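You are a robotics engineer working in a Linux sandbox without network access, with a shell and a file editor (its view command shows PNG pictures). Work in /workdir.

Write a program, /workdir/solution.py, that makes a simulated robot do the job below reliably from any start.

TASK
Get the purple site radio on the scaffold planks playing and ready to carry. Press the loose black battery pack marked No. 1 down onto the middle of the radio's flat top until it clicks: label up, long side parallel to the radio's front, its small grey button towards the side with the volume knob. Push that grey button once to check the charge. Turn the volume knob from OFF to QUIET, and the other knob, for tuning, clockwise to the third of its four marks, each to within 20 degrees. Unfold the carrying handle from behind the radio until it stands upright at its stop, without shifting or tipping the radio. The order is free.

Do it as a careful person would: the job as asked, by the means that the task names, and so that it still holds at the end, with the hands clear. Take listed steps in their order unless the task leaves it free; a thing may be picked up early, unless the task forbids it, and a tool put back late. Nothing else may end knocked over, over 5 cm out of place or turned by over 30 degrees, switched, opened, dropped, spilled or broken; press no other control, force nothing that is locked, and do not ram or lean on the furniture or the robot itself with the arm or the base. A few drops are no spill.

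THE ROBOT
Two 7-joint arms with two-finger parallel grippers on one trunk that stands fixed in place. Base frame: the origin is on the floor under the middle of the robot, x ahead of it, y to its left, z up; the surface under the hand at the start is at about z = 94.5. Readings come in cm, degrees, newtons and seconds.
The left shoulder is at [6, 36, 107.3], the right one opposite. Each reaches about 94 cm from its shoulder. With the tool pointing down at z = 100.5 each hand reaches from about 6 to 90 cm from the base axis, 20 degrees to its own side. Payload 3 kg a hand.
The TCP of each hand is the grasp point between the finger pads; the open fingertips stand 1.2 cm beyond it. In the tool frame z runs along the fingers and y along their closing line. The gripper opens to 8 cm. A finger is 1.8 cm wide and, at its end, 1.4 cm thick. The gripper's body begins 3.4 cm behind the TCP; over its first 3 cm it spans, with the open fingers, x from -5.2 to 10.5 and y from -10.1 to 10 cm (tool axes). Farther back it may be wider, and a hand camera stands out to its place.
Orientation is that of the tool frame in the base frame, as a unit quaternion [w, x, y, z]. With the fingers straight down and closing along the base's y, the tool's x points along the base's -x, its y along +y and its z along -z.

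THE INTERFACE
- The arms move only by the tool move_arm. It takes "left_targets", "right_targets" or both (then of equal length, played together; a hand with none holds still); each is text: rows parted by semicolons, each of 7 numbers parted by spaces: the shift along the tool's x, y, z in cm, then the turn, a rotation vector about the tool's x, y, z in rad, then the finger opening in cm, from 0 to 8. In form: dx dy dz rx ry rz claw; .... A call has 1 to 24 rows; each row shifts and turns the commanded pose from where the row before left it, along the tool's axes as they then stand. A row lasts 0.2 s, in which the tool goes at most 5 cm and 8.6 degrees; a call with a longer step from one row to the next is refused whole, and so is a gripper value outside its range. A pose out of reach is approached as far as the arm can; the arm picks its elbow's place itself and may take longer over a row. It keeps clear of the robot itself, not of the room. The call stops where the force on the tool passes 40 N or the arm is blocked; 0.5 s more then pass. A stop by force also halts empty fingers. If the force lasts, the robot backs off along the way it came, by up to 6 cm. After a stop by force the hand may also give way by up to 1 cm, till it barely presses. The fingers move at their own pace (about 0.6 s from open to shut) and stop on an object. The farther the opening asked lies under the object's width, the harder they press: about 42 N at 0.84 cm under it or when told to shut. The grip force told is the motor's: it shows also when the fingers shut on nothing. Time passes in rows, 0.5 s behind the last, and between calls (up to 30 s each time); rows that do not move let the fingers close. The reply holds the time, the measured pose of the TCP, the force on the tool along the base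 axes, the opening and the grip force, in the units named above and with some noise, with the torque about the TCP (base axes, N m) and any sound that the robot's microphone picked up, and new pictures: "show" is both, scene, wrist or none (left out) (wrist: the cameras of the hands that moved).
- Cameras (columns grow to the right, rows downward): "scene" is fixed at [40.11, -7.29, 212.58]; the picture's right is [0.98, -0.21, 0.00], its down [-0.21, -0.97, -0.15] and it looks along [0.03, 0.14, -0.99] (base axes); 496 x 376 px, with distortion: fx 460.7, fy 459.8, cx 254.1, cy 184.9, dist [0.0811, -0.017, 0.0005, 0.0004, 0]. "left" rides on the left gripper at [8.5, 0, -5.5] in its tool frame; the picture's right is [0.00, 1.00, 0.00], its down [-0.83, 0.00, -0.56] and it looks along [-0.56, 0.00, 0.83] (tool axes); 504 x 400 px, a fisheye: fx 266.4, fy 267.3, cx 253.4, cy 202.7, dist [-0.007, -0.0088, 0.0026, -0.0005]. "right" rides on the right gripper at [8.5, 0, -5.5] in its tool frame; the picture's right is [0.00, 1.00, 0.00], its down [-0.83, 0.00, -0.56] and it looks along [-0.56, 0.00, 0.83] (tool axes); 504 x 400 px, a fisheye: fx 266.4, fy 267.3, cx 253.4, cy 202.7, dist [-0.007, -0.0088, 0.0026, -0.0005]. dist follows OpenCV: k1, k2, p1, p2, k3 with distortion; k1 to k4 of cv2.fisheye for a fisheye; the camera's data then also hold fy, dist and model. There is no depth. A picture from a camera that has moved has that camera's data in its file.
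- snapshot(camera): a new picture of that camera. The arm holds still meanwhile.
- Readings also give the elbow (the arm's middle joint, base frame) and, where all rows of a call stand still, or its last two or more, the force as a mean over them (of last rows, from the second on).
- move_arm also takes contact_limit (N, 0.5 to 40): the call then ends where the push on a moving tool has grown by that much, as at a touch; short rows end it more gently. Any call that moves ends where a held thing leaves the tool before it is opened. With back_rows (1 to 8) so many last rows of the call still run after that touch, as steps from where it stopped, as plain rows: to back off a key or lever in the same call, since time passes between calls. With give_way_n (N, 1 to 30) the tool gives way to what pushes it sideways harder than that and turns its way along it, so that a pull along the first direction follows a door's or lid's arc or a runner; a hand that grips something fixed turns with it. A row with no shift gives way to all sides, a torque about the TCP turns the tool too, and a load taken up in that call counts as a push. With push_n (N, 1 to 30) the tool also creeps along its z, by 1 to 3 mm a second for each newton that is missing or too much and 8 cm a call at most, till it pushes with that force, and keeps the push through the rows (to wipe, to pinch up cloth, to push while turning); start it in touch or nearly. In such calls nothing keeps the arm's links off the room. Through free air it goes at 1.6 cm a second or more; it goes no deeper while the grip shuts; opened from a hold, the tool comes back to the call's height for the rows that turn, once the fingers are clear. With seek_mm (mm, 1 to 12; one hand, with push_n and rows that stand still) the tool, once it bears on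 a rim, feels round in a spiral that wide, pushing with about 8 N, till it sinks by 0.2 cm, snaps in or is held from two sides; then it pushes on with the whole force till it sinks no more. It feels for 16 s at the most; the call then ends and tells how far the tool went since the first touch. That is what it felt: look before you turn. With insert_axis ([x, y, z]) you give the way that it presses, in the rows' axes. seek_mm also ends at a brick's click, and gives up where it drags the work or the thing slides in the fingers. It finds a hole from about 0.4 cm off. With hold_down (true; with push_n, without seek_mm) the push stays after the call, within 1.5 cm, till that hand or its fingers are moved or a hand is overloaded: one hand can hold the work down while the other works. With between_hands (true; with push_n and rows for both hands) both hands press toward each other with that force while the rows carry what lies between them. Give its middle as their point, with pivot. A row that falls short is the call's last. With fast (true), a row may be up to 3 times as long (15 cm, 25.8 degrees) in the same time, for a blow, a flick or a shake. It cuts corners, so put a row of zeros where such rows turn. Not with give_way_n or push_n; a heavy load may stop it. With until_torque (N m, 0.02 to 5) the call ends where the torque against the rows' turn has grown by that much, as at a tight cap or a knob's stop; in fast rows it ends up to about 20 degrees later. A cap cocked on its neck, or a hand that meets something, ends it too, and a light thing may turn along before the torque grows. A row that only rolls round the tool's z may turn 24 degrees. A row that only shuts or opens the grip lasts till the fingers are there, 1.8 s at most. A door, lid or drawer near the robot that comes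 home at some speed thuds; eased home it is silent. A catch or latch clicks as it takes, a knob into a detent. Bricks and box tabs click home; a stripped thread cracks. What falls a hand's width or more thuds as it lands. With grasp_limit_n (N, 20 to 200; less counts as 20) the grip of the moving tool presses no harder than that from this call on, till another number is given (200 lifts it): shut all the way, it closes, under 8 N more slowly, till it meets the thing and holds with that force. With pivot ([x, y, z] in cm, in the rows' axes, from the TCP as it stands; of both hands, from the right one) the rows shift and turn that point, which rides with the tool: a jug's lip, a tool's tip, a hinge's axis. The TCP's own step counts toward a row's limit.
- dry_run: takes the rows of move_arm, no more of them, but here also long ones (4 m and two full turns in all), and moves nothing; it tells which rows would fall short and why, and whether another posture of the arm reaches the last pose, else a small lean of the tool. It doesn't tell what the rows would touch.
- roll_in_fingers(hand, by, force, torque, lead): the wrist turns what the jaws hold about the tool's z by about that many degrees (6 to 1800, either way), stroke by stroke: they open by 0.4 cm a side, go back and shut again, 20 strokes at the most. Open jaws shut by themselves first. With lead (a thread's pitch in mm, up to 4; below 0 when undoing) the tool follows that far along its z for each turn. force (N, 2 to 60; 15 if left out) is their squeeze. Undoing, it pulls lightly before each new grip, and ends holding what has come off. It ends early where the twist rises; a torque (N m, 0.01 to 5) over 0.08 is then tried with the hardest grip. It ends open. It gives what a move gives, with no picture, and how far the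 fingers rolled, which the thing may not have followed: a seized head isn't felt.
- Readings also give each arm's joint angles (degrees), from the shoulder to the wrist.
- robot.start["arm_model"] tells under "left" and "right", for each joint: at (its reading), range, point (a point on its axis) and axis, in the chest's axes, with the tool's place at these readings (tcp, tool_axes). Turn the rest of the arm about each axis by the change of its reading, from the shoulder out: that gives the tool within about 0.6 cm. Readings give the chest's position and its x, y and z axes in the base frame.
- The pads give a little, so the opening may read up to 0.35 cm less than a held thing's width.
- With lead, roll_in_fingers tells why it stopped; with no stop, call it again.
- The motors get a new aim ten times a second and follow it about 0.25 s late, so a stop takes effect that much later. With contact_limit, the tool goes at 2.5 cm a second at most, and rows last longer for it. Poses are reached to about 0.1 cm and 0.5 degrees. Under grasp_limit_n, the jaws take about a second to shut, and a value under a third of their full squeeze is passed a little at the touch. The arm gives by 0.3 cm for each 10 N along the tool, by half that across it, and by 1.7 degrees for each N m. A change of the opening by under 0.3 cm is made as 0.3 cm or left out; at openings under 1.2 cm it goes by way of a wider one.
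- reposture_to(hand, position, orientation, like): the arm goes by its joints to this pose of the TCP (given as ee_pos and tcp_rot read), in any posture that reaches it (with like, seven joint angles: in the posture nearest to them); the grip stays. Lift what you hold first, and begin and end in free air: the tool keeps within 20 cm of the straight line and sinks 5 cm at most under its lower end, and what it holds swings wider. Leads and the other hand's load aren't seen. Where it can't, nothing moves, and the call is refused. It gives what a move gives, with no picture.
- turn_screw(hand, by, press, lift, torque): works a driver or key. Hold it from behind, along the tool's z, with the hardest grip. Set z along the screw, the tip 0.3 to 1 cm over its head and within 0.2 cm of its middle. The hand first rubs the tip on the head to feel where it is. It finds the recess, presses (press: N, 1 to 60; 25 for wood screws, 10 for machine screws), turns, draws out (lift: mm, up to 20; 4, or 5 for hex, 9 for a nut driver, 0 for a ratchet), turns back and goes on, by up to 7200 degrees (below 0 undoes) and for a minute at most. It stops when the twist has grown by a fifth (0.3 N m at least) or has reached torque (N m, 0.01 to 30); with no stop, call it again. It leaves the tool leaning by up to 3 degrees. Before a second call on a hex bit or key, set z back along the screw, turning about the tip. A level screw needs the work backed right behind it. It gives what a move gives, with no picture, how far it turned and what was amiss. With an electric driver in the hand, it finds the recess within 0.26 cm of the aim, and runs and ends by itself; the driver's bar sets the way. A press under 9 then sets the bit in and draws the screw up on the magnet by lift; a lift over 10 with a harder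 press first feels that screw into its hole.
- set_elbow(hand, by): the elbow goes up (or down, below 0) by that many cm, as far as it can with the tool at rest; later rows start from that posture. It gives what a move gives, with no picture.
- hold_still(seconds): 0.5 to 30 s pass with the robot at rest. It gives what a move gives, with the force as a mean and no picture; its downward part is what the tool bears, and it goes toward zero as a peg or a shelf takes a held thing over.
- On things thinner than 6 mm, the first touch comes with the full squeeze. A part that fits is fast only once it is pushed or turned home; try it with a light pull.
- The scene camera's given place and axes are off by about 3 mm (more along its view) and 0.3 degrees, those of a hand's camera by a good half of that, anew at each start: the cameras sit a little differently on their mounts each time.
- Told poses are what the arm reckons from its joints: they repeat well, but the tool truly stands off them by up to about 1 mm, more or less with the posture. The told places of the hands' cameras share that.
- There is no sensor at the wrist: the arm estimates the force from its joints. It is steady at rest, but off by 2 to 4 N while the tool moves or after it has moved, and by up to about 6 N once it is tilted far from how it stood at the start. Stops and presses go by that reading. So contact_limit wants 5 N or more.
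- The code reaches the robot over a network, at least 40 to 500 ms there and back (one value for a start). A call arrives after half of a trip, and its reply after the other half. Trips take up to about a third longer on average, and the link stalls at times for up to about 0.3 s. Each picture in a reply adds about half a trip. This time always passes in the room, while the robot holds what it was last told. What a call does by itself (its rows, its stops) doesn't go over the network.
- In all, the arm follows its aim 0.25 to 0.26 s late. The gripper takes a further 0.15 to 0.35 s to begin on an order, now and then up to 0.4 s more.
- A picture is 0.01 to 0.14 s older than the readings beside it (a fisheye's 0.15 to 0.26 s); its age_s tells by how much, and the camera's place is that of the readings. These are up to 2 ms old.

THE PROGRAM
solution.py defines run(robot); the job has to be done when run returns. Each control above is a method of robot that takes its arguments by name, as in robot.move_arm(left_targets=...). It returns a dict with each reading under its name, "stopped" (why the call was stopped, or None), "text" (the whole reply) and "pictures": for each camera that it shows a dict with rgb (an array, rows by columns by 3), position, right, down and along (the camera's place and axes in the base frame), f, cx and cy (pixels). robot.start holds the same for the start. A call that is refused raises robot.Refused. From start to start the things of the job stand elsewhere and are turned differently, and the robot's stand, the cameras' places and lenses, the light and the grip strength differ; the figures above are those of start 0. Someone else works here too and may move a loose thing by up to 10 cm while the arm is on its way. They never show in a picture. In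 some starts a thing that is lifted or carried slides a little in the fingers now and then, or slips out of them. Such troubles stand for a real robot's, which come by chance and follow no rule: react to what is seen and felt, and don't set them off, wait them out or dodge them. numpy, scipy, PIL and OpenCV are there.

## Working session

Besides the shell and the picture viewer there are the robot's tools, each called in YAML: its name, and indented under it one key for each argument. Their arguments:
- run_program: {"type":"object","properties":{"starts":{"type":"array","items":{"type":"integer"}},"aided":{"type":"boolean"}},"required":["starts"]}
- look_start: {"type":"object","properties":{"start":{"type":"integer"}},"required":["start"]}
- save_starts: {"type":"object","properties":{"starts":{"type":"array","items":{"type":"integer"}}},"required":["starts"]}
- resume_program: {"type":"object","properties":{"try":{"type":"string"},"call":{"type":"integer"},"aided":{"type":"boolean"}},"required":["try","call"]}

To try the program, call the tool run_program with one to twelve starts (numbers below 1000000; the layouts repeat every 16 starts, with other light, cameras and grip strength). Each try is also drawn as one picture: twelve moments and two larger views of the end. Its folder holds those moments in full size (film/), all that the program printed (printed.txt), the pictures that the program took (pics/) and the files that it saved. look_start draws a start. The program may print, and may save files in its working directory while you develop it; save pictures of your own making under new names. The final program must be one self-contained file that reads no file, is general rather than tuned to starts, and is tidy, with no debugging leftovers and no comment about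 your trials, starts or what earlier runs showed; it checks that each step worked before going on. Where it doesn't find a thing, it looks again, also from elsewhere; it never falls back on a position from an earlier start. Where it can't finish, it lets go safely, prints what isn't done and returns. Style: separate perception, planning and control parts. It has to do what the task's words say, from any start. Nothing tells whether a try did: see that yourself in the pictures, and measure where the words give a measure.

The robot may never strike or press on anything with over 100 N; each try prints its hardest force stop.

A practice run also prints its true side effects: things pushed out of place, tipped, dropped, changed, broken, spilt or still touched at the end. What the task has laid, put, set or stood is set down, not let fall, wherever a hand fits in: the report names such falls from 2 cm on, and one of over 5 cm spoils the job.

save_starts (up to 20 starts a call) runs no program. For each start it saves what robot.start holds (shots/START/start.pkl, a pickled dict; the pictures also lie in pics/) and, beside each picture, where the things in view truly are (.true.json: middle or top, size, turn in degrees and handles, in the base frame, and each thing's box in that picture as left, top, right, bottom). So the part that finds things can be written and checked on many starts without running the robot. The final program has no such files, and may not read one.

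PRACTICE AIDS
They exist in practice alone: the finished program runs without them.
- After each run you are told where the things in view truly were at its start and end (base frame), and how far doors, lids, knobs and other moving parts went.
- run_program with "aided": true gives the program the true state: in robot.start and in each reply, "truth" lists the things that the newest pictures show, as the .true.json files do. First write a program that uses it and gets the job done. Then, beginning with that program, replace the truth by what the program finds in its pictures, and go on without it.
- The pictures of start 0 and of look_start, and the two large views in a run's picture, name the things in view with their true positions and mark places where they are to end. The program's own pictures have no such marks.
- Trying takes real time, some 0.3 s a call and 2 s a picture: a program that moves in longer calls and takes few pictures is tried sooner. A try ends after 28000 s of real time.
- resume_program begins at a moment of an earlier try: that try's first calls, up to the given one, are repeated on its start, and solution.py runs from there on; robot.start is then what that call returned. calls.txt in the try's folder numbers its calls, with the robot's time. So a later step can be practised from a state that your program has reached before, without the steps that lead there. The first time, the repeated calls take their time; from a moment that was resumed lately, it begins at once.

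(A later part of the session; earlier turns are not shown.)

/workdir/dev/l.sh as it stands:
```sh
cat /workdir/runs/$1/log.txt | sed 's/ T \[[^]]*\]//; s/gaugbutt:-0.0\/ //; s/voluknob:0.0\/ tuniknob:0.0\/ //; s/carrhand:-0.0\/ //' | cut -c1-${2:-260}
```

run_program:
  starts: [96,97,98,99,100,102,103,105,106,107,108,110]
  aided: true

```text
start 96: the program ran to its end; ended at 265 s after 160 calls; force stops 0; side effects: none; picture: runs/022_start96/film.png
truly, at the start (base frame, cm): site radio middle [54.3, 11.0, 108.3], turned -90.0 degrees; battery gauge button middle [51.0, -13.0, 100.7], slid to -0.0 (shut 0.0, open 0.3); radio volume knob middle [46.2, 16.0, 108.0], turned to 0.0 degrees (shut 0.0, open 180.0); radio tuning knob middle [46.2, 6.0, 108.0], turned to 0.0 degrees (shut 0.0, open 210.0); radio carrying handle middle [73.9, 11.0, 118.8], turned to -0.0 degrees (shut 0.0, open 90.0)
truly, at the end (base frame, cm): site radio middle [54.0, 11.1, 108.3], turned -89.0 degrees; battery gauge button middle [52.5, 13.1, 126.9], slid to -0.0 (shut 0.0, open 0.3); radio volume knob middle [45.8, 16.0, 107.8], turned to 90.0 degrees (shut 0.0, open 180.0); radio tuning knob middle [45.9, 6.0, 107.8], turned to 140.4 degrees (shut 0.0, open 210.0); radio carrying handle middle [60.9, 11.1, 131.1], turned to 90.0 degrees (shut 0.0, open 90.0); screw gun bit middle [33.2, 37.8, 98.2], turned to -0.2 degrees (shut 0.0, open 360.0)
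truly, parts that move: battery gauge button slides from 0 (shut) to 3 (open) mm: -0 at the start, -0 to 2.5 on the way, -0 at the end; radio volume knob turns from 0 (shut) to 180 (open) degrees: 0 at the start, 0 to 90.2 on the way, 90 at the end; radio tuning knob turns from 0 (shut) to 210 (open) degrees: 0 at the start, 0 to 140.4 on the way, 140.4 at the end; radio carrying handle turns from 0 (shut) to 90 (open) degrees: -0 at the start, -0 to 90 on the way, 90 at the end; screw gun bit turns from 0 (shut) to 360 (open) degrees: -0.2 at the start, -0.2 to -0.2 on the way, -0.2 at the end; laser pendulum switch turns from 0 (shut) to 60 (open) degrees: -0 at the start, -0 to -0 on the way, -0 at the end; screw gun trigger slides from 0 (shut) to 8 (open) mm: -0 at the start, -0 to -0 on the way, -0 at the end; bit case lid turns from 0 (shut) to 120 (open) degrees: -0 at the start, -0 to -0 on the way, -0 at the end

start 97: the program ran to its end; ended at 269 s after 160 calls; force stops 0; side effects: none; picture: runs/022_start97/film.png
truly, at the start (base frame, cm): site radio middle [52.5, 16.0, 108.3], turned -90.0 degrees; battery gauge button middle [46.0, -8.0, 100.7], slid to -0.0 (shut 0.0, open 0.3); radio volume knob middle [44.4, 21.0, 108.0], turned to 0.0 degrees (shut 0.0, open 180.0); radio tuning knob middle [44.4, 11.0, 108.0], turned to 0.0 degrees (shut 0.0, open 210.0); radio carrying handle middle [72.1, 16.0, 118.8], turned to -0.0 degrees (shut 0.0, open 90.0)
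truly, at the end (base frame, cm): site radio middle [52.2, 16.1, 108.3], turned -89.0 degrees; battery gauge button middle [50.7, 18.0, 126.9], slid to -0.0 (shut 0.0, open 0.3); radio volume knob middle [44.0, 21.0, 107.8], turned to 90.0 degrees (shut 0.0, open 180.0); radio tuning knob middle [44.1, 11.0, 107.8], turned to 139.9 degrees (shut 0.0, open 210.0); radio carrying handle middle [59.1, 16.1, 131.1], turned to 90.0 degrees (shut 0.0, open 90.0); battery pack middle [50.8, 16.0, 123.6], turned -89.0 degrees; screw gun bit middle [28.2, 42.8, 98.2], turned to -0.2 degrees (shut 0.0, open 360.0)
truly, parts that move: battery gauge button slides from 0 (shut) to 3 (open) mm: -0 at the start, -0 to 1.7 on the way, -0 at the end; radio volume knob turns from 0 (shut) to 180 (open) degrees: 0 at the start, 0 to 90.3 on the way, 90 at the end; radio tuning knob turns from 0 (shut) to 210 (open) degrees: 0 at the start, 0 to 139.9 on the way, 139.9 at the end; radio carrying handle turns from 0 (shut) to 90 (open) degrees: -0 at the start, -0 to 90 on the way, 90 at the end; screw gun bit turns from 0 (shut) to 360 (open) degrees: -0.2 at the start, -0.2 to -0.2 on the way, -0.2 at the end; laser pendulum switch turns from 0 (shut) to 60 (open) degrees: -0 at the start, -0 to -0 on the way, -0 at the end; screw gun trigger slides from 0 (shut) to 8 (open) mm: -0 at the start, -0 to -0 on the way, -0 at the end; bit case lid turns from 0 (shut) to 120 (open) degrees: -0 at the start, -0 to -0 on the way, -0 at the end

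start 98: the program crashed; ended at 67 s after 47 calls; force stops 1, the hardest at 40 N; side effects: none; picture: runs/022_start98/film.png
truly, at the start (base frame, cm): site radio middle [52.5, 16.0, 108.3], turned -90.0 degrees; battery gauge button middle [46.0, -8.0, 100.7], slid to -0.0 (shut 0.0, open 0.3); radio volume knob middle [44.4, 21.0, 108.0], turned to 0.0 degrees (shut 0.0, open 180.0); radio tuning knob middle [44.4, 11.0, 108.0], turned to 0.0 degrees (shut 0.0, open 210.0); radio carrying handle middle [72.1, 16.0, 118.8], turned to -0.0 degrees (shut 0.0, open 90.0)
truly, at the end (base frame, cm): site radio middle [52.5, 16.0, 108.3], turned -90.0 degrees; battery gauge button middle [46.0, -9.4, 100.7], slid to -0.0 (shut 0.0, open 0.3); radio volume knob middle [44.4, 21.0, 108.0], turned to 0.0 degrees (shut 0.0, open 180.0); radio tuning knob middle [44.4, 11.0, 108.0], turned to 0.0 degrees (shut 0.0, open 210.0); radio carrying handle middle [72.1, 16.0, 118.8], turned to -0.0 degrees (shut 0.0, open 90.0); battery pack middle [48.0, -9.5, 97.4], turned -1.0 degrees; laser pendulum switch middle [78.7, -28.4, 100.9], turned to -0.0 degrees (shut 0.0, open 60.0); screw gun bit middle [28.2, 42.8, 98.2], turned to -0.2 degrees (shut 0.0, open 360.0); laser level middle [85.0, -30.5, 101.1], turned 0.0 degrees; junction box middle [73.5, -42.7, 97.1], turned 3.0 degrees
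truly, parts that move: battery gauge button slides from 0 (shut) to 3 (open) mm: -0 at the start, -0 to -0 on the way, -0 at the end; radio volume knob turns from 0 (shut) to 180 (open) degrees: 0 at the start, 0 to 0 on the way, 0 at the end; radio tuning knob turns from 0 (shut) to 210 (open) degrees: 0 at the start, 0 to 0 on the way, 0 at the end; radio carrying handle turns from 0 (shut) to 90 (open) degrees: -0 at the start, -0 to -0 on the way, -0 at the end; screw gun bit turns from 0 (shut) to 360 (open) degrees: -0.2 at the start, -0.2 to -0.2 on the way, -0.2 at the end; laser pendulum switch turns from 0 (shut) to 60 (open) degrees: -0 at the start, -0 to -0 on the way, -0 at the end
Traceback (most recent call last):
  File "solution.py", line 256, in run
    R.travel(put.shifted([0,0,3.2]),put.pos[2]+3.2,pace=3); W.look('right','carry')
    ~~~~~~~~^^^^^^^^^^^^^^^^^^^^^^^^^^^^^^^^^^^^^^^^^^^^^^
  File "solution.py", line 190, in travel
    self.go(*way, Pose(high[1], goal.rot), goal, **options)
    ~~~~~~~^^^^^^^^^^^^^^^^^^^^^^^^^^^^^^^^^^^^^^^^^^^^^^^^
  File "solution.py", line 157, in go
    raise Trouble(f"the {self.hand} hand did not get where it was sent")
<run_path>.Trouble: the right hand did not get where it was sent

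start 99: the program crashed; ended at 134 s after 85 calls; force stops 0; side effects: none; picture: runs/022_start99/film.png
truly, at the start (base frame, cm): site radio middle [55.4, 18.9, 108.3], turned -87.0 degrees; battery gauge button middle [46.0, -8.0, 100.7], slid to -0.0 (shut 0.0, open 0.3); radio volume knob middle [47.0, 23.4, 108.0], turned to 0.0 degrees (shut 0.0, open 180.0); radio tuning knob middle [47.6, 13.4, 108.0], turned to 0.0 degrees (shut 0.0, open 210.0); radio carrying handle middle [75.0, 20.1, 118.8], turned to -0.0 degrees (shut 0.0, open 90.0)
truly, at the end (base frame, cm): site radio middle [55.4, 18.9, 108.3], turned -86.0 degrees; battery gauge button middle [54.2, 20.8, 127.0], slid to -0.0 (shut 0.0, open 0.3); radio volume knob middle [47.0, 23.4, 108.0], turned to 90.1 degrees (shut 0.0, open 180.0); radio tuning knob middle [47.6, 13.4, 108.0], turned to 0.0 degrees (shut 0.0, open 210.0); radio carrying handle middle [75.0, 20.1, 118.8], turned to -0.0 degrees (shut 0.0, open 90.0); battery pack middle [54.3, 18.8, 123.6], turned -86.0 degrees; screw gun bit middle [28.2, 42.8, 98.2], turned to -0.1 degrees (shut 0.0, open 360.0); screw gun middle [37.4, 53.6, 98.1], turned -155.0 degrees; screw gun direction switch middle [50.9, 53.1, 98.1], turned to 0.0 degrees (shut 0.0, open 60.0); screw gun trigger middle [39.4, 53.6, 98.1], slid to -0.0 (shut 0.0, open 0.8); masking tape roll middle [85.4, 28.6, 96.9], turned 0.0 degrees; bit holder middle [83.0, 37.1, 95.4], turned -40.0 degrees; adhesive cartridge middle [85.8, 9.2, 96.9], turned 93.0 degrees
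truly, parts that move: battery gauge button slides from 0 (shut) to 3 (open) mm: -0 at the start, -0 to 1.9 on the way, -0 at the end; radio volume knob turns from 0 (shut) to 180 (open) degrees: 0 at the start, 0 to 90.1 on the way, 90.1 at the end; radio tuning knob turns from 0 (shut) to 210 (open) degrees: 0 at the start, 0 to 0 on the way, 0 at the end; radio carrying handle turns from 0 (shut) to 90 (open) degrees: -0 at the start, -0 to -0 on the way, -0 at the end; screw gun bit turns from 0 (shut) to 360 (open) degrees: -0.2 at the start, -0.2 to -0.1 on the way, -0.1 at the end; laser pendulum switch turns from 0 (shut) to 60 (open) degrees: -0 at the start, -0 to -0 on the way, -0 at the end; screw gun trigger slides from 0 (shut) to 8 (open) mm: -0 at the start, -0 to -0 on the way, -0 at the end; screw gun direction switch turns from 0 (shut) to 60 (open) degrees: 0 at the start, 0 to 0 on the way, 0 at the end
Traceback (most recent call last):
  File "solution.py", line 294, in run
    K.go(knob(y,5.5,a1),pace=1)
    ~~~~^^^^^^^^^^^^^^^^^^^^^^^
  File "solution.py", line 157, in go
    raise Trouble(f"the {self.hand} hand did not get where it was sent")
<run_path>.Trouble: the right hand did not get where it was sent

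start 100: the program ran to its end; ended at 249 s after 157 calls; force stops 0; side effects: none; picture: runs/022_start100/film.png
truly, at the start (base frame, cm): site radio middle [56.6, 1.0, 108.3], turned -90.0 degrees; battery gauge button middle [51.0, -23.0, 100.7], slid to -0.0 (shut 0.0, open 0.3); radio volume knob middle [48.5, 6.0, 108.0], turned to 0.0 degrees (shut 0.0, open 180.0); radio tuning knob middle [48.5, -4.0, 108.0], turned to 0.0 degrees (shut 0.0, open 210.0); radio carrying handle middle [76.2, 1.0, 118.8], turned to -0.0 degrees (shut 0.0, open 90.0)
truly, at the end (base frame, cm): site radio middle [56.3, 1.1, 108.3], turned -90.0 degrees; battery gauge button middle [54.9, 3.1, 126.9], slid to -0.0 (shut 0.0, open 0.3); radio volume knob middle [48.2, 6.0, 107.8], turned to 90.0 degrees (shut 0.0, open 180.0); radio tuning knob middle [48.2, -4.0, 107.8], turned to 139.7 degrees (shut 0.0, open 210.0); radio carrying handle middle [63.3, 1.1, 131.1], turned to 90.0 degrees (shut 0.0, open 90.0)
truly, parts that move: battery gauge button slides from 0 (shut) to 3 (open) mm: -0 at the start, -0 to 2.5 on the way, -0 at the end; radio volume knob turns from 0 (shut) to 180 (open) degrees: 0 at the start, 0 to 90.2 on the way, 90 at the end; radio tuning knob turns from 0 (shut) to 210 (open) degrees: 0 at the start, 0 to 139.7 on the way, 139.7 at the end; radio carrying handle turns from 0 (shut) to 90 (open) degrees: -0 at the start, -0 to 90 on the way, 90 at the end; laser pendulum switch turns from 0 (shut) to 60 (open) degrees: -0 at the start, -0 to -0 on the way, -0 at the end; screw gun bit turns from 0 (shut) to 360 (open) degrees: -0.2 at the start, -0.2 to -0.2 on the way, -0.2 at the end; screw gun trigger slides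 from 0 (shut) to 8 (open) mm: -0 at the start, -0 to -0 on the way, -0 at the end; bit case lid turns from 0 (shut) to 120 (open) degrees: -0 at the start, -0 to -0 on the way, -0 at the end

start 102: the program ran to its end; ended at 259 s after 162 calls; force stops 0; side effects: none; picture: runs/022_start102/film.png
truly, at the start (base frame, cm): site radio middle [51.2, 7.6, 108.3], turned -94.0 degrees; battery gauge button middle [51.0, -13.0, 100.7], slid to -0.0 (shut 0.0, open 0.3); radio volume knob middle [43.4, 13.1, 108.0], turned to 0.0 degrees (shut 0.0, open 180.0); radio tuning knob middle [42.8, 3.1, 108.0], turned to 0.0 degrees (shut 0.0, open 210.0); radio carrying handle middle [70.7, 6.3, 118.8], turned to -0.0 degrees (shut 0.0, open 90.0)
truly, at the end (base frame, cm): site radio middle [50.9, 7.6, 108.3], turned -94.0 degrees; battery gauge button middle [49.6, 9.7, 126.9], slid to -0.0 (shut 0.0, open 0.3); radio volume knob middle [43.1, 13.1, 107.8], turned to 90.0 degrees (shut 0.0, open 180.0); radio tuning knob middle [42.5, 3.2, 107.8], turned to 139.7 degrees (shut 0.0, open 210.0); radio carrying handle middle [57.9, 7.2, 131.1], turned to 90.0 degrees (shut 0.0, open 90.0); screw gun bit middle [33.2, 37.8, 98.2], turned to -0.0 degrees (shut 0.0, open 360.0)
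truly, parts that move: battery gauge button slides from 0 (shut) to 3 (open) mm: -0 at the start, -0 to 2.5 on the way, -0 at the end; radio volume knob turns from 0 (shut) to 180 (open) degrees: 0 at the start, 0 to 90.2 on the way, 90 at the end; radio tuning knob turns from 0 (shut) to 210 (open) degrees: 0 at the start, 0 to 139.8 on the way, 139.7 at the end; radio carrying handle turns from 0 (shut) to 90 (open) degrees: -0 at the start, -0 to 90 on the way, 90 at the end; screw gun bit turns from 0 (shut) to 360 (open) degrees: -0.2 at the start, -0.2 to 0 on the way, -0 at the end; laser pendulum switch turns from 0 (shut) to 60 (open) degrees: -0 at the start, -0 to -0 on the way, -0 at the end; screw gun trigger slides from 0 (shut) to 8 (open) mm: -0 at the start, -0 to -0 on the way, -0 at the end; bit case lid turns from 0 (shut) to 120 (open) degrees: -0 at the start, -0 to -0 on the way, -0 at the end

start 103: the program ran to its end; ended at 262 s after 162 calls; force stops 0; side effects: none; picture: runs/022_start103/film.png
truly, at the start (base frame, cm): site radio middle [56.6, 13.4, 108.3], turned -90.0 degrees; battery gauge button middle [46.0, -8.0, 100.7], slid to -0.0 (shut 0.0, open 0.3); radio volume knob middle [48.5, 18.4, 108.0], turned to 0.0 degrees (shut 0.0, open 180.0); radio tuning knob middle [48.5, 8.4, 108.0], turned to 0.0 degrees (shut 0.0, open 210.0); radio carrying handle middle [76.2, 13.4, 118.8], turned to -0.0 degrees (shut 0.0, open 90.0)
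truly, at the end (base frame, cm): site radio middle [56.3, 13.5, 108.3], turned -89.0 degrees; battery gauge button middle [54.8, 15.4, 126.9], slid to -0.0 (shut 0.0, open 0.3); radio volume knob middle [48.1, 18.4, 107.8], turned to 89.9 degrees (shut 0.0, open 180.0); radio tuning knob middle [48.2, 8.4, 107.8], turned to 139.8 degrees (shut 0.0, open 210.0); radio carrying handle middle [63.3, 13.5, 131.1], turned to 90.0 degrees (shut 0.0, open 90.0); screw gun bit middle [28.2, 42.8, 98.2], turned to -0.2 degrees (shut 0.0, open 360.0)
truly, parts that move: battery gauge button slides from 0 (shut) to 3 (open) mm: -0 at the start, -0 to 1.7 on the way, -0 at the end; radio volume knob turns from 0 (shut) to 180 (open) degrees: 0 at the start, 0 to 89.9 on the way, 89.9 at the end; radio tuning knob turns from 0 (shut) to 210 (open) degrees: 0 at the start, 0 to 139.8 on the way, 139.8 at the end; radio carrying handle turns from 0 (shut) to 90 (open) degrees: -0 at the start, -0 to 90 on the way, 90 at the end; screw gun bit turns from 0 (shut) to 360 (open) degrees: -0.2 at the start, -0.2 to -0.2 on the way, -0.2 at the end; laser pendulum switch turns from 0 (shut) to 60 (open) degrees: -0 at the start, -0 to -0 on the way, -0 at the end; screw gun trigger slides from 0 (shut) to 8 (open) mm: -0 at the start, -0 to -0 on the way, -0 at the end; screw gun direction switch turns from 0 (shut) to 60 (open) degrees: 0 at the start, 0 to 0 on the way, 0 at the end

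start 105: the program crashed; ended at 56 s after 37 calls; force stops 0; side effects: none; picture: runs/022_start105/film.png
truly, at the start (base frame, cm): site radio middle [52.7, 11.0, 108.3], turned -90.0 degrees; battery gauge button middle [51.0, -13.0, 100.7], slid to -0.0 (shut 0.0, open 0.3); radio volume knob middle [44.6, 16.0, 108.0], turned to 0.0 degrees (shut 0.0, open 180.0); radio tuning knob middle [44.6, 6.0, 108.0], turned to 0.0 degrees (shut 0.0, open 210.0); radio carrying handle middle [72.3, 11.0, 118.8], turned to -0.0 degrees (shut 0.0, open 90.0)
truly, at the end (base frame, cm): site radio middle [52.7, 11.0, 108.3], turned -90.0 degrees; battery gauge button middle [51.2, -14.4, 100.7], slid to -0.0 (shut 0.0, open 0.3); radio volume knob middle [44.6, 16.0, 108.0], turned to 0.0 degrees (shut 0.0, open 180.0); radio tuning knob middle [44.6, 6.0, 108.0], turned to 0.0 degrees (shut 0.0, open 210.0); radio carrying handle middle [72.3, 11.0, 118.8], turned to -0.0 degrees (shut 0.0, open 90.0); battery pack middle [53.2, -14.3, 97.4], turned 1.0 degrees; laser pendulum switch middle [83.7, -33.4, 100.9], turned to -0.0 degrees (shut 0.0, open 60.0); screw gun bit middle [33.2, 37.8, 98.2], turned to -0.2 degrees (shut 0.0, open 360.0)
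truly, parts that move: battery gauge button slides from 0 (shut) to 3 (open) mm: -0 at the start, -0 to -0 on the way, -0 at the end; radio volume knob turns from 0 (shut) to 180 (open) degrees: 0 at the start, 0 to 0 on the way, 0 at the end; radio tuning knob turns from 0 (shut) to 210 (open) degrees: 0 at the start, 0 to 0 on the way, 0 at the end; radio carrying handle turns from 0 (shut) to 90 (open) degrees: -0 at the start, -0 to -0 on the way, -0 at the end; screw gun bit turns from 0 (shut) to 360 (open) degrees: -0.2 at the start, -0.2 to -0.2 on the way, -0.2 at the end; laser pendulum switch turns from 0 (shut) to 60 (open) degrees: -0 at the start, -0 to -0 on the way, -0 at the end
Traceback (most recent call last):
  File "solution.py", line 256, in run
    R.travel(put.shifted([0,0,3.2]),put.pos[2]+3.2,pace=3); W.look('right','carry')
    ~~~~~~~~^^^^^^^^^^^^^^^^^^^^^^^^^^^^^^^^^^^^^^^^^^^^^^
  File "solution.py", line 190, in travel
    self.go(*way, Pose(high[1], goal.rot), goal, **options)
    ~~~~~~~^^^^^^^^^^^^^^^^^^^^^^^^^^^^^^^^^^^^^^^^^^^^^^^^
  File "solution.py", line 157, in go
    raise Trouble(f"the {self.hand} hand did not get where it was sent")
<run_path>.Trouble: the right hand did not get where it was sent

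start 106: the program crashed; ended at 130 s after 84 calls; force stops 0; side effects: none; picture: runs/022_start106/film.png
truly, at the start (base frame, cm): site radio middle [51.6, 17.1, 108.3], turned -92.0 degrees; radio volume knob middle [43.6, 22.4, 108.0], turned to 0.0 degrees (shut 0.0, open 180.0); radio tuning knob middle [43.3, 12.4, 108.0], turned to 0.0 degrees (shut 0.0, open 210.0); radio carrying handle middle [71.2, 16.6, 118.8], turned to -0.0 degrees (shut 0.0, open 90.0)
truly, at the end (base frame, cm): site radio middle [51.6, 17.1, 108.3], turned -92.0 degrees; battery gauge button middle [50.6, 19.2, 127.0], slid to -0.0 (shut 0.0, open 0.3); radio volume knob middle [43.6, 22.4, 108.0], turned to 0.0 degrees (shut 0.0, open 180.0); radio tuning knob middle [43.3, 12.4, 108.0], turned to 0.0 degrees (shut 0.0, open 210.0); radio carrying handle middle [71.2, 16.6, 118.8], turned to -0.0 degrees (shut 0.0, open 90.0); battery pack middle [50.5, 17.2, 123.6], turned -92.0 degrees; screw gun bit middle [28.2, 47.8, 98.2], turned to -0.2 degrees (shut 0.0, open 360.0); screw gun middle [37.4, 58.6, 98.1], turned -155.0 degrees; screw gun trigger middle [39.4, 58.6, 98.1], slid to -0.0 (shut 0.0, open 0.8)
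truly, parts that move: radio volume knob turns from 0 (shut) to 180 (open) degrees: 0 at the start, 0 to 0 on the way, 0 at the end; radio tuning knob turns from 0 (shut) to 210 (open) degrees: 0 at the start, 0 to 0 on the way, 0 at the end; radio carrying handle turns from 0 (shut) to 90 (open) degrees: -0 at the start, -0 to -0 on the way, -0 at the end; screw gun bit turns from 0 (shut) to 360 (open) degrees: -0.2 at the start, -0.2 to -0.2 on the way, -0.2 at the end; battery gauge button slides from 0 (shut) to 3 (open) mm: -0 at the start, -0 to 1.8 on the way, -0 at the end; laser pendulum switch turns from 0 (shut) to 60 (open) degrees: -0 at the start, -0 to -0 on the way, -0 at the end; screw gun trigger slides from 0 (shut) to 8 (open) mm: -0 at the start, -0 to -0 on the way, -0 at the end
Traceback (most recent call last):
  File "solution.py", line 289, in run
    K.go(v.at_height(128),v); W.look(K.hand,'front')
    ~~~~^^^^^^^^^^^^^^^^^^^^
  File "solution.py", line 157, in go
    raise Trouble(f"the {self.hand} hand did not get where it was sent")
<run_path>.Trouble: the right hand did not get where it was sent

start 107: the program ran to its end; ended at 244 s after 150 calls; force stops 0; side effects: none; picture: runs/022_start107/film.png
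truly, at the start (base frame, cm): site radio middle [56.6, 12.5, 108.3], turned -90.0 degrees; battery gauge button middle [46.0, -18.0, 100.7], slid to -0.0 (shut 0.0, open 0.3); radio volume knob middle [48.5, 17.5, 108.0], turned to 0.0 degrees (shut 0.0, open 180.0); radio tuning knob middle [48.5, 7.5, 108.0], turned to 0.0 degrees (shut 0.0, open 210.0); radio carrying handle middle [76.2, 12.5, 118.8], turned to -0.0 degrees (shut 0.0, open 90.0)
truly, at the end (base frame, cm): site radio middle [56.3, 12.5, 108.3], turned -90.0 degrees; battery gauge button middle [54.9, 14.5, 126.9], slid to -0.0 (shut 0.0, open 0.3); radio volume knob middle [48.2, 17.5, 107.8], turned to 90.0 degrees (shut 0.0, open 180.0); radio tuning knob middle [48.2, 7.5, 107.8], turned to 140.4 degrees (shut 0.0, open 210.0); radio carrying handle middle [63.3, 12.5, 131.1], turned to 90.0 degrees (shut 0.0, open 90.0); screw gun bit middle [28.2, 32.8, 98.2], turned to -0.2 degrees (shut 0.0, open 360.0); screw gun trigger middle [39.4, 43.6, 98.1], slid to -0.0 (shut 0.0, open 0.8)
truly, parts that move: battery gauge button slides from 0 (shut) to 3 (open) mm: -0 at the start, -0 to 1.1 on the way, -0 at the end; radio volume knob turns from 0 (shut) to 180 (open) degrees: 0 at the start, 0 to 90 on the way, 90 at the end; radio tuning knob turns from 0 (shut) to 210 (open) degrees: 0 at the start, 0 to 140.4 on the way, 140.4 at the end; radio carrying handle turns from 0 (shut) to 90 (open) degrees: -0 at the start, -0 to 90 on the way, 90 at the end; screw gun bit turns from 0 (shut) to 360 (open) degrees: -0.2 at the start, -0.2 to -0.2 on the way, -0.2 at the end; screw gun trigger slides from 0 (shut) to 8 (open) mm: -0 at the start, -0 to -0 on the way, -0 at the end;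 laser pendulum switch turns from 0 (shut) to 60 (open) degrees: -0 at the start, -0 to -0 on the way, -0 at the end; screw gun direction switch turns from 0 (shut) to 60 (open) degrees: 0 at the start, 0 to 0 on the way, 0 at the end

start 108: the program crashed; ended at 61 s after 37 calls; force stops 1, the hardest at 40 N; side effects: none; picture: runs/022_start108/film.png
truly, at the start (base frame, cm): site radio middle [53.0, 11.0, 108.3], turned -90.0 degrees; battery gauge button middle [46.0, -13.0, 100.7], slid to -0.0 (shut 0.0, open 0.3); radio volume knob middle [44.9, 16.0, 108.0], turned to 0.0 degrees (shut 0.0, open 180.0); radio tuning knob middle [44.9, 6.0, 108.0], turned to 0.0 degrees (shut 0.0, open 210.0); radio carrying handle middle [72.6, 11.0, 118.8], turned to -0.0 degrees (shut 0.0, open 90.0)
truly, at the end (base frame, cm): site radio middle [53.0, 11.0, 108.3], turned -90.0 degrees; battery gauge button middle [46.7, -12.3, 100.7], slid to -0.0 (shut 0.0, open 0.3); radio volume knob middle [44.9, 16.0, 108.0], turned to 0.0 degrees (shut 0.0, open 180.0); radio tuning knob middle [44.9, 6.0, 108.0], turned to 0.0 degrees (shut 0.0, open 210.0); radio carrying handle middle [72.6, 11.0, 118.8], turned to -0.0 degrees (shut 0.0, open 90.0); battery pack middle [48.7, -12.4, 97.4], turned -3.0 degrees; laser pendulum switch middle [78.7, -33.4, 100.9], turned to -0.0 degrees (shut 0.0, open 60.0); screw gun bit middle [28.2, 37.8, 98.2], turned to -0.2 degrees (shut 0.0, open 360.0)
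truly, parts that move: battery gauge button slides from 0 (shut) to 3 (open) mm: -0 at the start, -0 to -0 on the way, -0 at the end; radio volume knob turns from 0 (shut) to 180 (open) degrees: 0 at the start, 0 to 0 on the way, 0 at the end; radio tuning knob turns from 0 (shut) to 210 (open) degrees: 0 at the start, 0 to 0 on the way, 0 at the end; radio carrying handle turns from 0 (shut) to 90 (open) degrees: -0 at the start, -0 to -0 on the way, -0 at the end; screw gun bit turns from 0 (shut) to 360 (open) degrees: -0.2 at the start, -0.2 to -0.2 on the way, -0.2 at the end; laser pendulum switch turns from 0 (shut) to 60 (open) degrees: -0 at the start, -0 to -0 on the way, -0 at the end
Traceback (most recent call last):
  File "solution.py", line 256, in run
    R.travel(put.shifted([0,0,3.2]),put.pos[2]+3.2,pace=3); W.look('right','carry')
    ~~~~~~~~^^^^^^^^^^^^^^^^^^^^^^^^^^^^^^^^^^^^^^^^^^^^^^
  File "solution.py", line 190, in travel
    self.go(*way, Pose(high[1], goal.rot), goal, **options)
    ~~~~~~~^^^^^^^^^^^^^^^^^^^^^^^^^^^^^^^^^^^^^^^^^^^^^^^^
  File "solution.py", line 157, in go
    raise Trouble(f"the {self.hand} hand did not get where it was sent")
<run_path>.Trouble: the right hand did not get where it was sent

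start 110: the program ran to its end; ended at 231 s after 151 calls; force stops 0; side effects: none; picture: runs/022_start110/film.png
truly, at the start (base frame, cm): site radio middle [56.6, 9.0, 108.3], turned -90.0 degrees; battery gauge button middle [46.0, -18.0, 100.7], slid to -0.0 (shut 0.0, open 0.3); radio volume knob middle [48.5, 14.0, 108.0], turned to 0.0 degrees (shut 0.0, open 180.0); radio tuning knob middle [48.5, 4.0, 108.0], turned to 0.0 degrees (shut 0.0, open 210.0); radio carrying handle middle [76.2, 9.0, 118.8], turned to -0.0 degrees (shut 0.0, open 90.0)
truly, at the end (base frame, cm): site radio middle [56.3, 9.0, 108.3], turned -90.0 degrees; battery gauge button middle [54.8, 11.0, 126.9], slid to -0.0 (shut 0.0, open 0.3); radio volume knob middle [48.1, 14.0, 107.8], turned to 90.0 degrees (shut 0.0, open 180.0); radio tuning knob middle [48.2, 4.0, 107.8], turned to 140.6 degrees (shut 0.0, open 210.0); radio carrying handle middle [63.3, 9.1, 131.1], turned to 90.0 degrees (shut 0.0, open 90.0); screw gun bit middle [28.2, 32.8, 98.2], turned to -0.2 degrees (shut 0.0, open 360.0); screw gun trigger middle [39.4, 43.6, 98.1], slid to -0.0 (shut 0.0, open 0.8)
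truly, parts that move: battery gauge button slides from 0 (shut) to 3 (open) mm: -0 at the start, -0 to 1.8 on the way, -0 at the end; radio volume knob turns from 0 (shut) to 180 (open) degrees: 0 at the start, 0 to 90.5 on the way, 90 at the end; radio tuning knob turns from 0 (shut) to 210 (open) degrees: 0 at the start, 0 to 140.6 on the way, 140.6 at the end; radio carrying handle turns from 0 (shut) to 90 (open) degrees: -0 at the start, -0 to 90 on the way, 90 at the end; screw gun bit turns from 0 (shut) to 360 (open) degrees: -0.2 at the start, -0.2 to -0.2 on the way, -0.2 at the end; screw gun trigger slides from 0 (shut) to 8 (open) mm: -0 at the start, -0 to -0 on the way, -0 at the end; laser pendulum switch turns from 0 (shut) to 60 (open) degrees: -0 at the start, -0 to -0 on the way, -0 at the end; screw gun direction switch turns from 0 (shut) to 60 (open) degrees: 0 at the start, 0 to 0 on the way, 0 at the end
```

```bash
cd /workdir; for s in 98 105 108; do echo == $s; sh dev/l.sh 022_start$s 300 | tail -22; done
```

```text
== 98
r 5  > 36.5 [47.98, -9.91, 101.68] F [-0.1, -1.2, -0.4] w 7.0 q [92, -18, -62, 139, -4, 42, -58]  ['stops so far: 1, the hardest at 40 N']
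r 6  > 38.3 [48.02, -9.98, 107.66] F [0.4, -1.8, 1.5] w 7.0 q [86, -23, -55, 135, -8, 51, -53]  ['stops so far: 1, the hardest at 40 N']
snap 6 dragged siteradi:[52.5, 16.0, 108.3]-90.0/0 battpack:[48.0, -8.0, 97.4]0.0/0
need 0.8999999999999992
r 11  > 42.2 [48.05, -8.06, 106.72] F [0.6, -2.1, 1.0] w 7.0 q [89, -20, -56, 134, -5, 49, -54]  ['stops so far: 1, the hardest at 40 N']
snap 7 drag siteradi:[52.5, 16.0, 108.3]-90.0/0 battpack:[48.0, -8.0, 97.4]0.0/0
r 1  > 44.4 [48.02, -7.95, 102.72] F [0.7, -0.2, -0.1] w 7.0 q [92, -15, -60, 137, -1, 43, -58]  ['stops so far: 1, the hardest at 40 N']
r 7 {'contact_limit': 6} > 46.0 [48.02, -7.92, 101.64] F [-1.4, -1.1, 1.5] w 7.0 q [93, -14, -62, 138, 1, 41, -59] stopped in row 5 (right hand): the force on the tool changed by as muc ['stops so far: 1, the hardest at 40 N']
r 4  > 47.4 [48.11, -7.94, 101.64] F [-9.1, -9.3, 31.7] w 7.0 q [93, -14, -62, 137, 1, 41, -60]  ['stops so far: 1, the hardest at 40 N']
r 5  > 49.0 [48.23, -9.75, 101.62] F [0.2, 1.7, 20.8] w 7.0 q [90, -16, -61, 139, -1, 42, -60]  ['stops so far: 1, the hardest at 40 N']
r 6  > 50.8 [47.99, -9.87, 106.66] F [-0.9, -1.5, -0.8] w 7.0 q [85, -21, -54, 135, -6, 50, -55]  ['stops so far: 1, the hardest at 40 N']
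snap 8 dragged siteradi:[52.5, 16.0, 108.3]-90.0/0 battpack:[48.1, -9.7, 97.4]0.0/0
need 0
r 22  > 57.0 [48.04, -9.69, 105.14] F [0.3, -0.7, 0.2] w 8.0 q [62, -13, -28, 136, -16, 48, 44]  ['stops so far: 1, the hardest at 40 N']
snap 9 packlow siteradi:[52.5, 16.0, 108.3]-90.0/0 battpack:[48.1, -9.7, 97.4]0.0/0
r 1  > 59.0 [48.14, -9.7, 102.67] F [0.9, 0.2, 0.3] w 8.0 q [61, -10, -28, 138, -15, 44, 44]  ['stops so far: 1, the hardest at 40 N']
r 9 {'contact_limit': 8} > 61.3 [48.18, -9.68, 98.63] F [1.6, -0.7, 0.0] w 8.0 q [61, -6, -28, 141, -14, 37, 43]  ['stops so far: 1, the hardest at 40 N']
r 1 {'grasp_limit_n': 200} > 63.0 [48.13, -9.72, 98.65] F [-0.2, -2.1, 1.6] w 7.2 q [61, -6, -28, 141, -14, 37, 44]  ['stops so far: 1, the hardest at 40 N']
r 4  > 64.4 [48.1, -9.75, 102.61] F [1.0, 0.3, -5.7] w 7.2 q [64, -11, -31, 138, -17, 43, 45]  ['stops so far: 1, the hardest at 40 N']
snap 10 held siteradi:[52.5, 16.0, 108.3]-90.0/0 battpack:[48.1, -9.7, 101.3]0.0/0
put -1.5 -5 0 67.68394985050057
r 18  > 67.0 [48.13, -9.73, 112.79] F [0.0, -1.1, 0.2] w 2.21 q [63, -18, -27, 129, -16, 59, 44] stopped in row 4 (right hand): the held thing left the tool; the comma ['heard: click', 'stops so far: 1, the hardest at 40 N']
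== 105
snap 3 packhigh siteradi:[52.7, 11.0, 108.3]-90.0/0 battpack:[53.0, -13.0, 97.4]0.0/0
r 13  > 25.6 [53.0, -12.91, 126.98] F [1.1, 1.5, -1.5] w 8.0 q [72, -8, -42, 96, -5, 90, 30]  
snap 4 packhigh siteradi:[52.7, 11.0, 108.3]-90.0/0 battpack:[53.0, -13.0, 97.4]0.0/0
need 0.8999999999999992
r 17  > 30.8 [52.96, -13.1, 106.67] F [0.8, 0.4, 0.5] w 7.0 q [93, -18, -68, 129, -4, 52, -62]  
snap 5 drag siteradi:[52.7, 11.0, 108.3]-90.0/0 battpack:[53.0, -13.0, 97.4]0.0/0
r 1  > 32.9 [52.99, -12.87, 102.73] F [0.6, 0.4, 1.0] w 7.0 q [99, -15, -75, 132, -1, 46, -65]  
r 7 {'contact_limit': 6} > 34.6 [53.03, -12.96, 101.75] F [1.3, 1.3, 1.4] w 7.0 q [101, -14, -77, 133, 0, 44, -67] stopped in row 6 (right hand): the force on the tool changed by as muc 
r 4  > 36.0 [53.16, -12.97, 101.73] F [-6.0, -3.1, 27.3] w 6.98 q [102, -13, -78, 132, 1, 44, -67]  
r 5  > 37.6 [53.26, -14.81, 101.71] F [0.9, 1.3, 22.5] w 6.97 q [98, -15, -75, 134, -1, 44, -67]  
r 6  > 39.4 [53.01, -14.89, 106.92] F [0.7, 0.3, -1.3] w 7.0 q [89, -20, -65, 130, -6, 52, -62]  
snap 6 dragged siteradi:[52.7, 11.0, 108.3]-90.0/0 battpack:[53.1, -14.8, 97.4]0.0/0
need 0
r 22  > 45.6 [53.15, -14.87, 105.14] F [0.2, -0.2, 0.7] w 8.0 q [63, -10, -37, 133, -14, 46, 35]  
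snap 7 packlow siteradi:[52.7, 11.0, 108.3]-90.0/0 battpack:[53.1, -14.8, 97.4]0.0/0
r 1  > 47.6 [53.07, -14.83, 102.58] F [-0.2, 0.6, 1.0] w 8.0 q [62, -8, -37, 135, -13, 43, 34]  
r 8 {'contact_limit': 8} > 49.8 [53.11, -14.7, 98.57] F [0.7, 1.2, 1.5] w 8.0 q [62, -3, -37, 138, -11, 36, 33]  
r 1 {'grasp_limit_n': 200} > 51.5 [53.11, -14.73, 98.57] F [-2.8, 0.4, 5.0] w 7.21 q [62, -3, -37, 138, -11, 36, 34]  
r 4  > 52.8 [53.09, -14.71, 102.54] F [0.4, 0.7, -7.5] w 7.21 q [65, -8, -40, 135, -14, 42, 35]  
snap 8 held siteradi:[52.7, 11.0, 108.3]-90.0/0 battpack:[53.1, -14.7, 101.3]0.0/0
put -1.5 -5 0 64.89998724377799
r 17  > 55.9 [53.1, -14.64, 118.33] F [0.1, 0.5, 0.1] w 2.2 q [65, -17, -35, 119, -16, 67, 36] stopped in row 6 (right hand): the held thing left the tool; the comma ['heard: thud, click']
== 108
snap 3 packhigh siteradi:[53.0, 11.0, 108.3]-90.0/0 battpack:[48.0, -13.0, 97.4]0.0/0
r 13  > 27.6 [48.01, -13.06, 126.94] F [1.3, -0.3, 0.7] w 8.0 q [54, -15, -22, 104, -5, 90, 33]  
snap 4 packhigh siteradi:[53.0, 11.0, 108.3]-90.0/0 battpack:[48.0, -13.0, 97.4]0.0/0
need 0.8999999999999992
r 17  > 33.3 [47.99, -12.95, 106.67] F [3.2, 0.2, -0.7] w 7.0 q [72, -21, -45, 138, -1, 50, -62]  
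snap 5 drag siteradi:[53.0, 11.0, 108.3]-90.0/0 battpack:[48.0, -13.0, 97.4]0.0/0
r 1  > 35.8 [48.07, -13.06, 102.7] F [3.3, -0.6, -0.4] w 7.0 q [73, -17, -47, 141, 1, 44, -64]  
r 7 {'contact_limit': 6} > 37.5 [48.02, -13.04, 101.72] F [2.3, 0.1, -1.2] w 7.0 q [74, -16, -48, 141, 3, 43, -66] stopped in row 6 (right hand): the force on the tool passed its limit  ['stops so far: 1, the hardest at 40 N']
r 4  > 39.0 [48.04, -13.03, 101.71] F [-4.6, -2.7, 19.5] w 7.0 q [74, -15, -48, 141, 3, 43, -66]  ['stops so far: 1, the hardest at 40 N']
r 5  > 40.8 [48.24, -14.88, 101.69] F [1.9, 0.9, 18.1] w 7.01 q [72, -17, -48, 142, 1, 43, -67]  ['stops so far: 1, the hardest at 40 N']
r 6  > 42.7 [48.06, -14.97, 106.9] F [1.5, 1.5, 0.0] w 7.0 q [68, -22, -44, 138, -2, 51, -63]  ['stops so far: 1, the hardest at 40 N']
snap 6 dragged siteradi:[53.0, 11.0, 108.3]-90.0/0 battpack:[48.1, -14.8, 97.4]0.0/0
need 0
r 22  > 49.4 [48.08, -14.78, 105.16] F [1.6, 0.7, -0.2] w 8.0 q [46, -17, -18, 142, -14, 46, 37]  ['stops so far: 1, the hardest at 40 N']
snap 7 packlow siteradi:[53.0, 11.0, 108.3]-90.0/0 battpack:[48.1, -14.8, 97.4]0.0/0
r 1  > 51.8 [48.08, -14.8, 102.57] F [3.0, 0.3, 0.0] w 8.0 q [46, -14, -18, 143, -14, 42, 38]  ['stops so far: 1, the hardest at 40 N']
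r 8 {'contact_limit': 8} > 54.2 [48.12, -14.74, 98.61] F [2.7, 1.4, 1.0] w 8.0 q [46, -10, -18, 146, -14, 36, 38]  ['stops so far: 1, the hardest at 40 N']
r 1 {'grasp_limit_n': 200} > 56.0 [48.1, -14.81, 98.63] F [3.7, 2.6, 0.2] w 7.21 q [46, -10, -18, 146, -13, 35, 37]  ['stops so far: 1, the hardest at 40 N']
r 4  > 57.5 [48.18, -14.78, 102.54] F [2.0, 1.1, -6.3] w 7.21 q [45, -14, -17, 143, -13, 42, 37]  ['stops so far: 1, the hardest at 40 N']
snap 8 held siteradi:[53.0, 11.0, 108.3]-90.0/0 battpack:[48.2, -14.9, 101.3]0.0/0
put -1.5 -5 0 65.04926214372206
r 18  > 61.2 [48.17, -14.76, 118.38] F [1.7, 1.0, -0.9] w 0.0 q [48, -22, -17, 127, -13, 67, 36] stopped in row 6 (right hand): the held thing left the tool; the comma ['heard: thud', 'stops so far: 1, the hardest at 40 N']
```

```bash
cd /workdir; for s in 99 106; do echo == $s; sh dev/l.sh 022_start$s 340 | tail -22; done
```

```text
== 99
l 3  > 87.1 [54.2, 18.94, 124.89] F [1.1, 1.6, 3.3] w 7.2 q [-8, -10, 24, 103, 4, 86, -70]  
l 1  > 88.7 [54.22, 18.94, 124.9] F [0.6, 0.2, -0.8] w 7.99 q [-8, -10, 24, 102, 4, 86, -70]  
l 6  > 90.5 [54.23, 18.81, 132.42] F [-0.2, 0.3, -1.4] w 7.99 q [-7, -6, 25, 87, 2, 98, -68]  
snap 14 seated siteradi:[55.4, 18.9, 108.3]-86.0/0 battpack:[54.3, 18.8, 123.6]-86.0/0
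l 1 {'grasp_limit_n': 20} > 95.2 [54.23, 18.81, 132.41] F [-0.3, 0.2, -1.5] w 0.0 q [-7, -6, 25, 87, 2, 98, -68]  
l 1  > 96.0 [54.21, 20.8, 129.16] F [-0.6, -0.9, 0.2] w 0.0 q [-8, -9, 23, 95, 3, 93, -71]  
l 15 {'contact_limit': 5} > 98.8 [54.15, 20.78, 128.38] F [1.1, 1.1, 4.1] w 0.0 q [-8, -9, 23, 97, 4, 92, -71] stopped in row 11 (left hand): the force on the tool changed by as muc ['heard: click']
l 5  > 100.4 [54.27, 20.78, 133.05] F [-1.3, 0.8, 0.3] w 0.0 q [-8, -6, 23, 86, 2, 99, -70]  
snap 15 lit siteradi:[55.4, 18.9, 108.3]-86.0/0 battpack:[54.3, 18.8, 123.6]-86.0/0
l 13  > 104.9 [23.91, 41.98, 140.05] F [0.7, 0.2, 0.6] w 7.99 q [-30, -50, 4, 109, 4, 121, -25]  
r 25  > 111.0 [29.96, -20.11, 135.03] F [0.0, -1.1, -1.0] w 3.04 q [127, -67, -30, 109, -36, 129, -90]  
r 25  > 111.8 [29.97, -20.11, 135.03] F [0.0, -1.1, -1.0] w 3.04 q [127, -67, -30, 109, -36, 129, -90]  
r 17  > 116.0 [41.24, 17.88, 107.94] F [0.6, 2.1, -1.3] w 3.04 q [125, 26, -59, 120, -94, 57, -40]  
snap 16 front siteradi:[55.4, 18.9, 108.3]-86.0/0 battpack:[54.3, 18.8, 123.6]-86.0/0
r 12  > 120.3 [42.3, 22.51, 107.99] F [1.3, 0.7, -1.1] w 3.04 q [119, 34, -56, 110, -88, 53, -126]  ['right hand out of reach, approached as far as the arm can: row 12 (row 12: the arm would meet the other arm; short by 0.4 cm and 7.0 degrees)']
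snap 17 knob siteradi:[55.4, 18.9, 108.3]-86.0/0 battpack:[54.3, 18.8, 123.6]-86.0/0
r 2  > 122.7 [44.06, 23.12, 108.03] F [0.7, 1.3, -1.7] w 3.04 q [116, 35, -55, 107, -87, 52, -134]  
r 5 {'contact_limit': 6} > 124.3 [45.8, 23.23, 107.98] F [0.7, 1.5, -2.0] w 3.04 q [114, 37, -55, 106, -88, 50, -134]  
r 1 {'grasp_limit_n': 20} > 126.8 [45.82, 23.27, 108.03] F [0.3, 0.8, -1.6] w 0.9 q [114, 37, -55, 106, -88, 50, -134]  
r 16  > 130.6 [45.83, 23.27, 108.03] F [0.4, 1.4, -1.6] w 0.9 q [114, 37, -56, 105, -87, 50, -44]  ['heard: click']
r 1  > 131.6 [45.83, 23.25, 108.03] F [0.5, 0.5, -1.8] w 3.0 q [114, 37, -56, 106, -88, 49, -44]  
r 4  > 134.1 [45.54, 23.11, 108.23] F [1.1, 1.7, -2.0] w 3.0 q [131, 81, -89, 112, -23, 15, -74] stopped in row 2 (right hand): the arm was blocked; the commanded pose ['the right forearm leant on something, up to 17 N', 'stops so far: 1']
== 106
snap 14 hover siteradi:[51.6, 17.1, 108.3]-92.0/0 battpack:[50.5, 17.2, 125.5]-92.0/0
l 3  > 89.8 [50.45, 17.11, 125.58] F [-0.3, -1.3, -5.5] w 7.2 q [-6, -15, 24, 106, 6, 88, -74]  
l 10 {'contact_limit': 6} > 91.7 [50.43, 17.16, 124.96] F [1.5, -0.9, -5.4] w 7.2 q [-5, -15, 24, 107, 6, 87, -74] stopped in row 7 (left hand): CONTACT 
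l 15 {'push_n': 30} > 95.3 [50.4, 17.14, 124.82] F [-2.2, 0.1, 24.2] w 7.2 q [-5, -15, 24, 108, 6, 86, -74]  ['heard: snap']
snap 15 pressed siteradi:[51.5, 17.1, 108.3]-92.0/0 battpack:[50.4, 17.2, 123.6]-92.0/0
l 3  > 97.6 [50.4, 17.14, 124.82] F [-2.2, 0.0, 24.2] w 7.2 q [-5, -15, 24, 108, 6, 86, -74]  
l 4  > 98.9 [50.5, 17.17, 124.84] F [0.3, 0.6, 4.4] w 7.2 q [-5, -15, 24, 107, 6, 86, -74]  
l 3  > 100.1 [50.5, 17.17, 124.84] F [0.3, 0.5, 4.5] w 7.2 q [-5, -15, 24, 107, 6, 86, -74]  
l 1  > 101.5 [50.51, 17.16, 124.85] F [0.3, -2.1, -0.1] w 8.0 q [-5, -15, 24, 107, 6, 86, -74]  
l 6  > 103.2 [50.43, 17.11, 132.33] F [-0.1, -1.0, -0.3] w 8.0 q [-5, -11, 24, 93, 4, 98, -73]  
snap 16 seated siteradi:[51.6, 17.1, 108.3]-92.0/0 battpack:[50.5, 17.2, 123.6]-92.0/0
l 1 {'grasp_limit_n': 20} > 108.0 [50.45, 17.11, 132.31] F [-0.2, -0.9, -0.4] w 0.02 q [-5, -11, 24, 93, 4, 98, -73]  
l 1  > 108.7 [50.59, 19.19, 129.25] F [-0.2, -1.4, 0.3] w 0.02 q [-5, -14, 22, 100, 5, 93, -76]  
l 16 {'contact_limit': 5} > 111.6 [50.6, 19.18, 128.38] F [-0.3, -1.3, 2.6] w 0.02 q [-5, -15, 22, 102, 5, 92, -76] stopped in row 12 (left hand): the force on the tool changed by as muc ['heard: click']
l 5  > 113.2 [50.54, 19.22, 133.1] F [0.9, -2.1, -1.9] w 0.02 q [-5, -12, 22, 92, 4, 99, -75]  
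snap 17 lit siteradi:[51.6, 17.1, 108.3]-92.0/0 battpack:[50.5, 17.2, 123.6]-92.0/0
l 14  > 117.7 [23.94, 41.95, 139.93] F [0.7, -1.8, -1.0] w 8.0 q [-30, -50, 4, 109, 3, 120, -26]  
r 25  > 123.8 [29.98, -20.16, 134.98] F [-0.5, 0.2, 0.3] w 2.96 q [135, -71, -29, 108, -39, 134, -84]  
r 25  > 124.6 [30.0, -20.16, 134.98] F [-0.3, 0.3, 0.3] w 2.96 q [135, -71, -29, 108, -39, 134, -84]  
r 17  > 128.7 [37.7, 17.75, 113.22] F [-0.1, 1.0, -0.3] w 2.96 q [139, 26, -70, 119, -82, 62, -50]  ['right hand out of reach, approached as far as the arm can: row 16 (row 16: the arm would meet the other arm; short by 1.0 cm and 0.0 degrees)']
r 2  > 129.4 [37.67, 17.76, 113.25] F [-0.6, 1.0, -0.4] w 2.96 q [139, 26, -70, 119, -82, 62, -50]  ['right hand out of reach, approached as far as the arm can: row 1 (row 1: the arm would meet the other arm; short by 2.6 cm and 0.0 degrees)']
r 2  > 130.2 [37.67, 17.76, 113.25] F [-0.6, 0.9, -0.4] w 2.96 q [139, 26, -70, 119, -82, 62, -50]  ['right hand out of reach, approached as far as the arm can: row 1 (row 1: the arm would meet the other arm; short by 2.6 cm and 0.0 degrees)']
```

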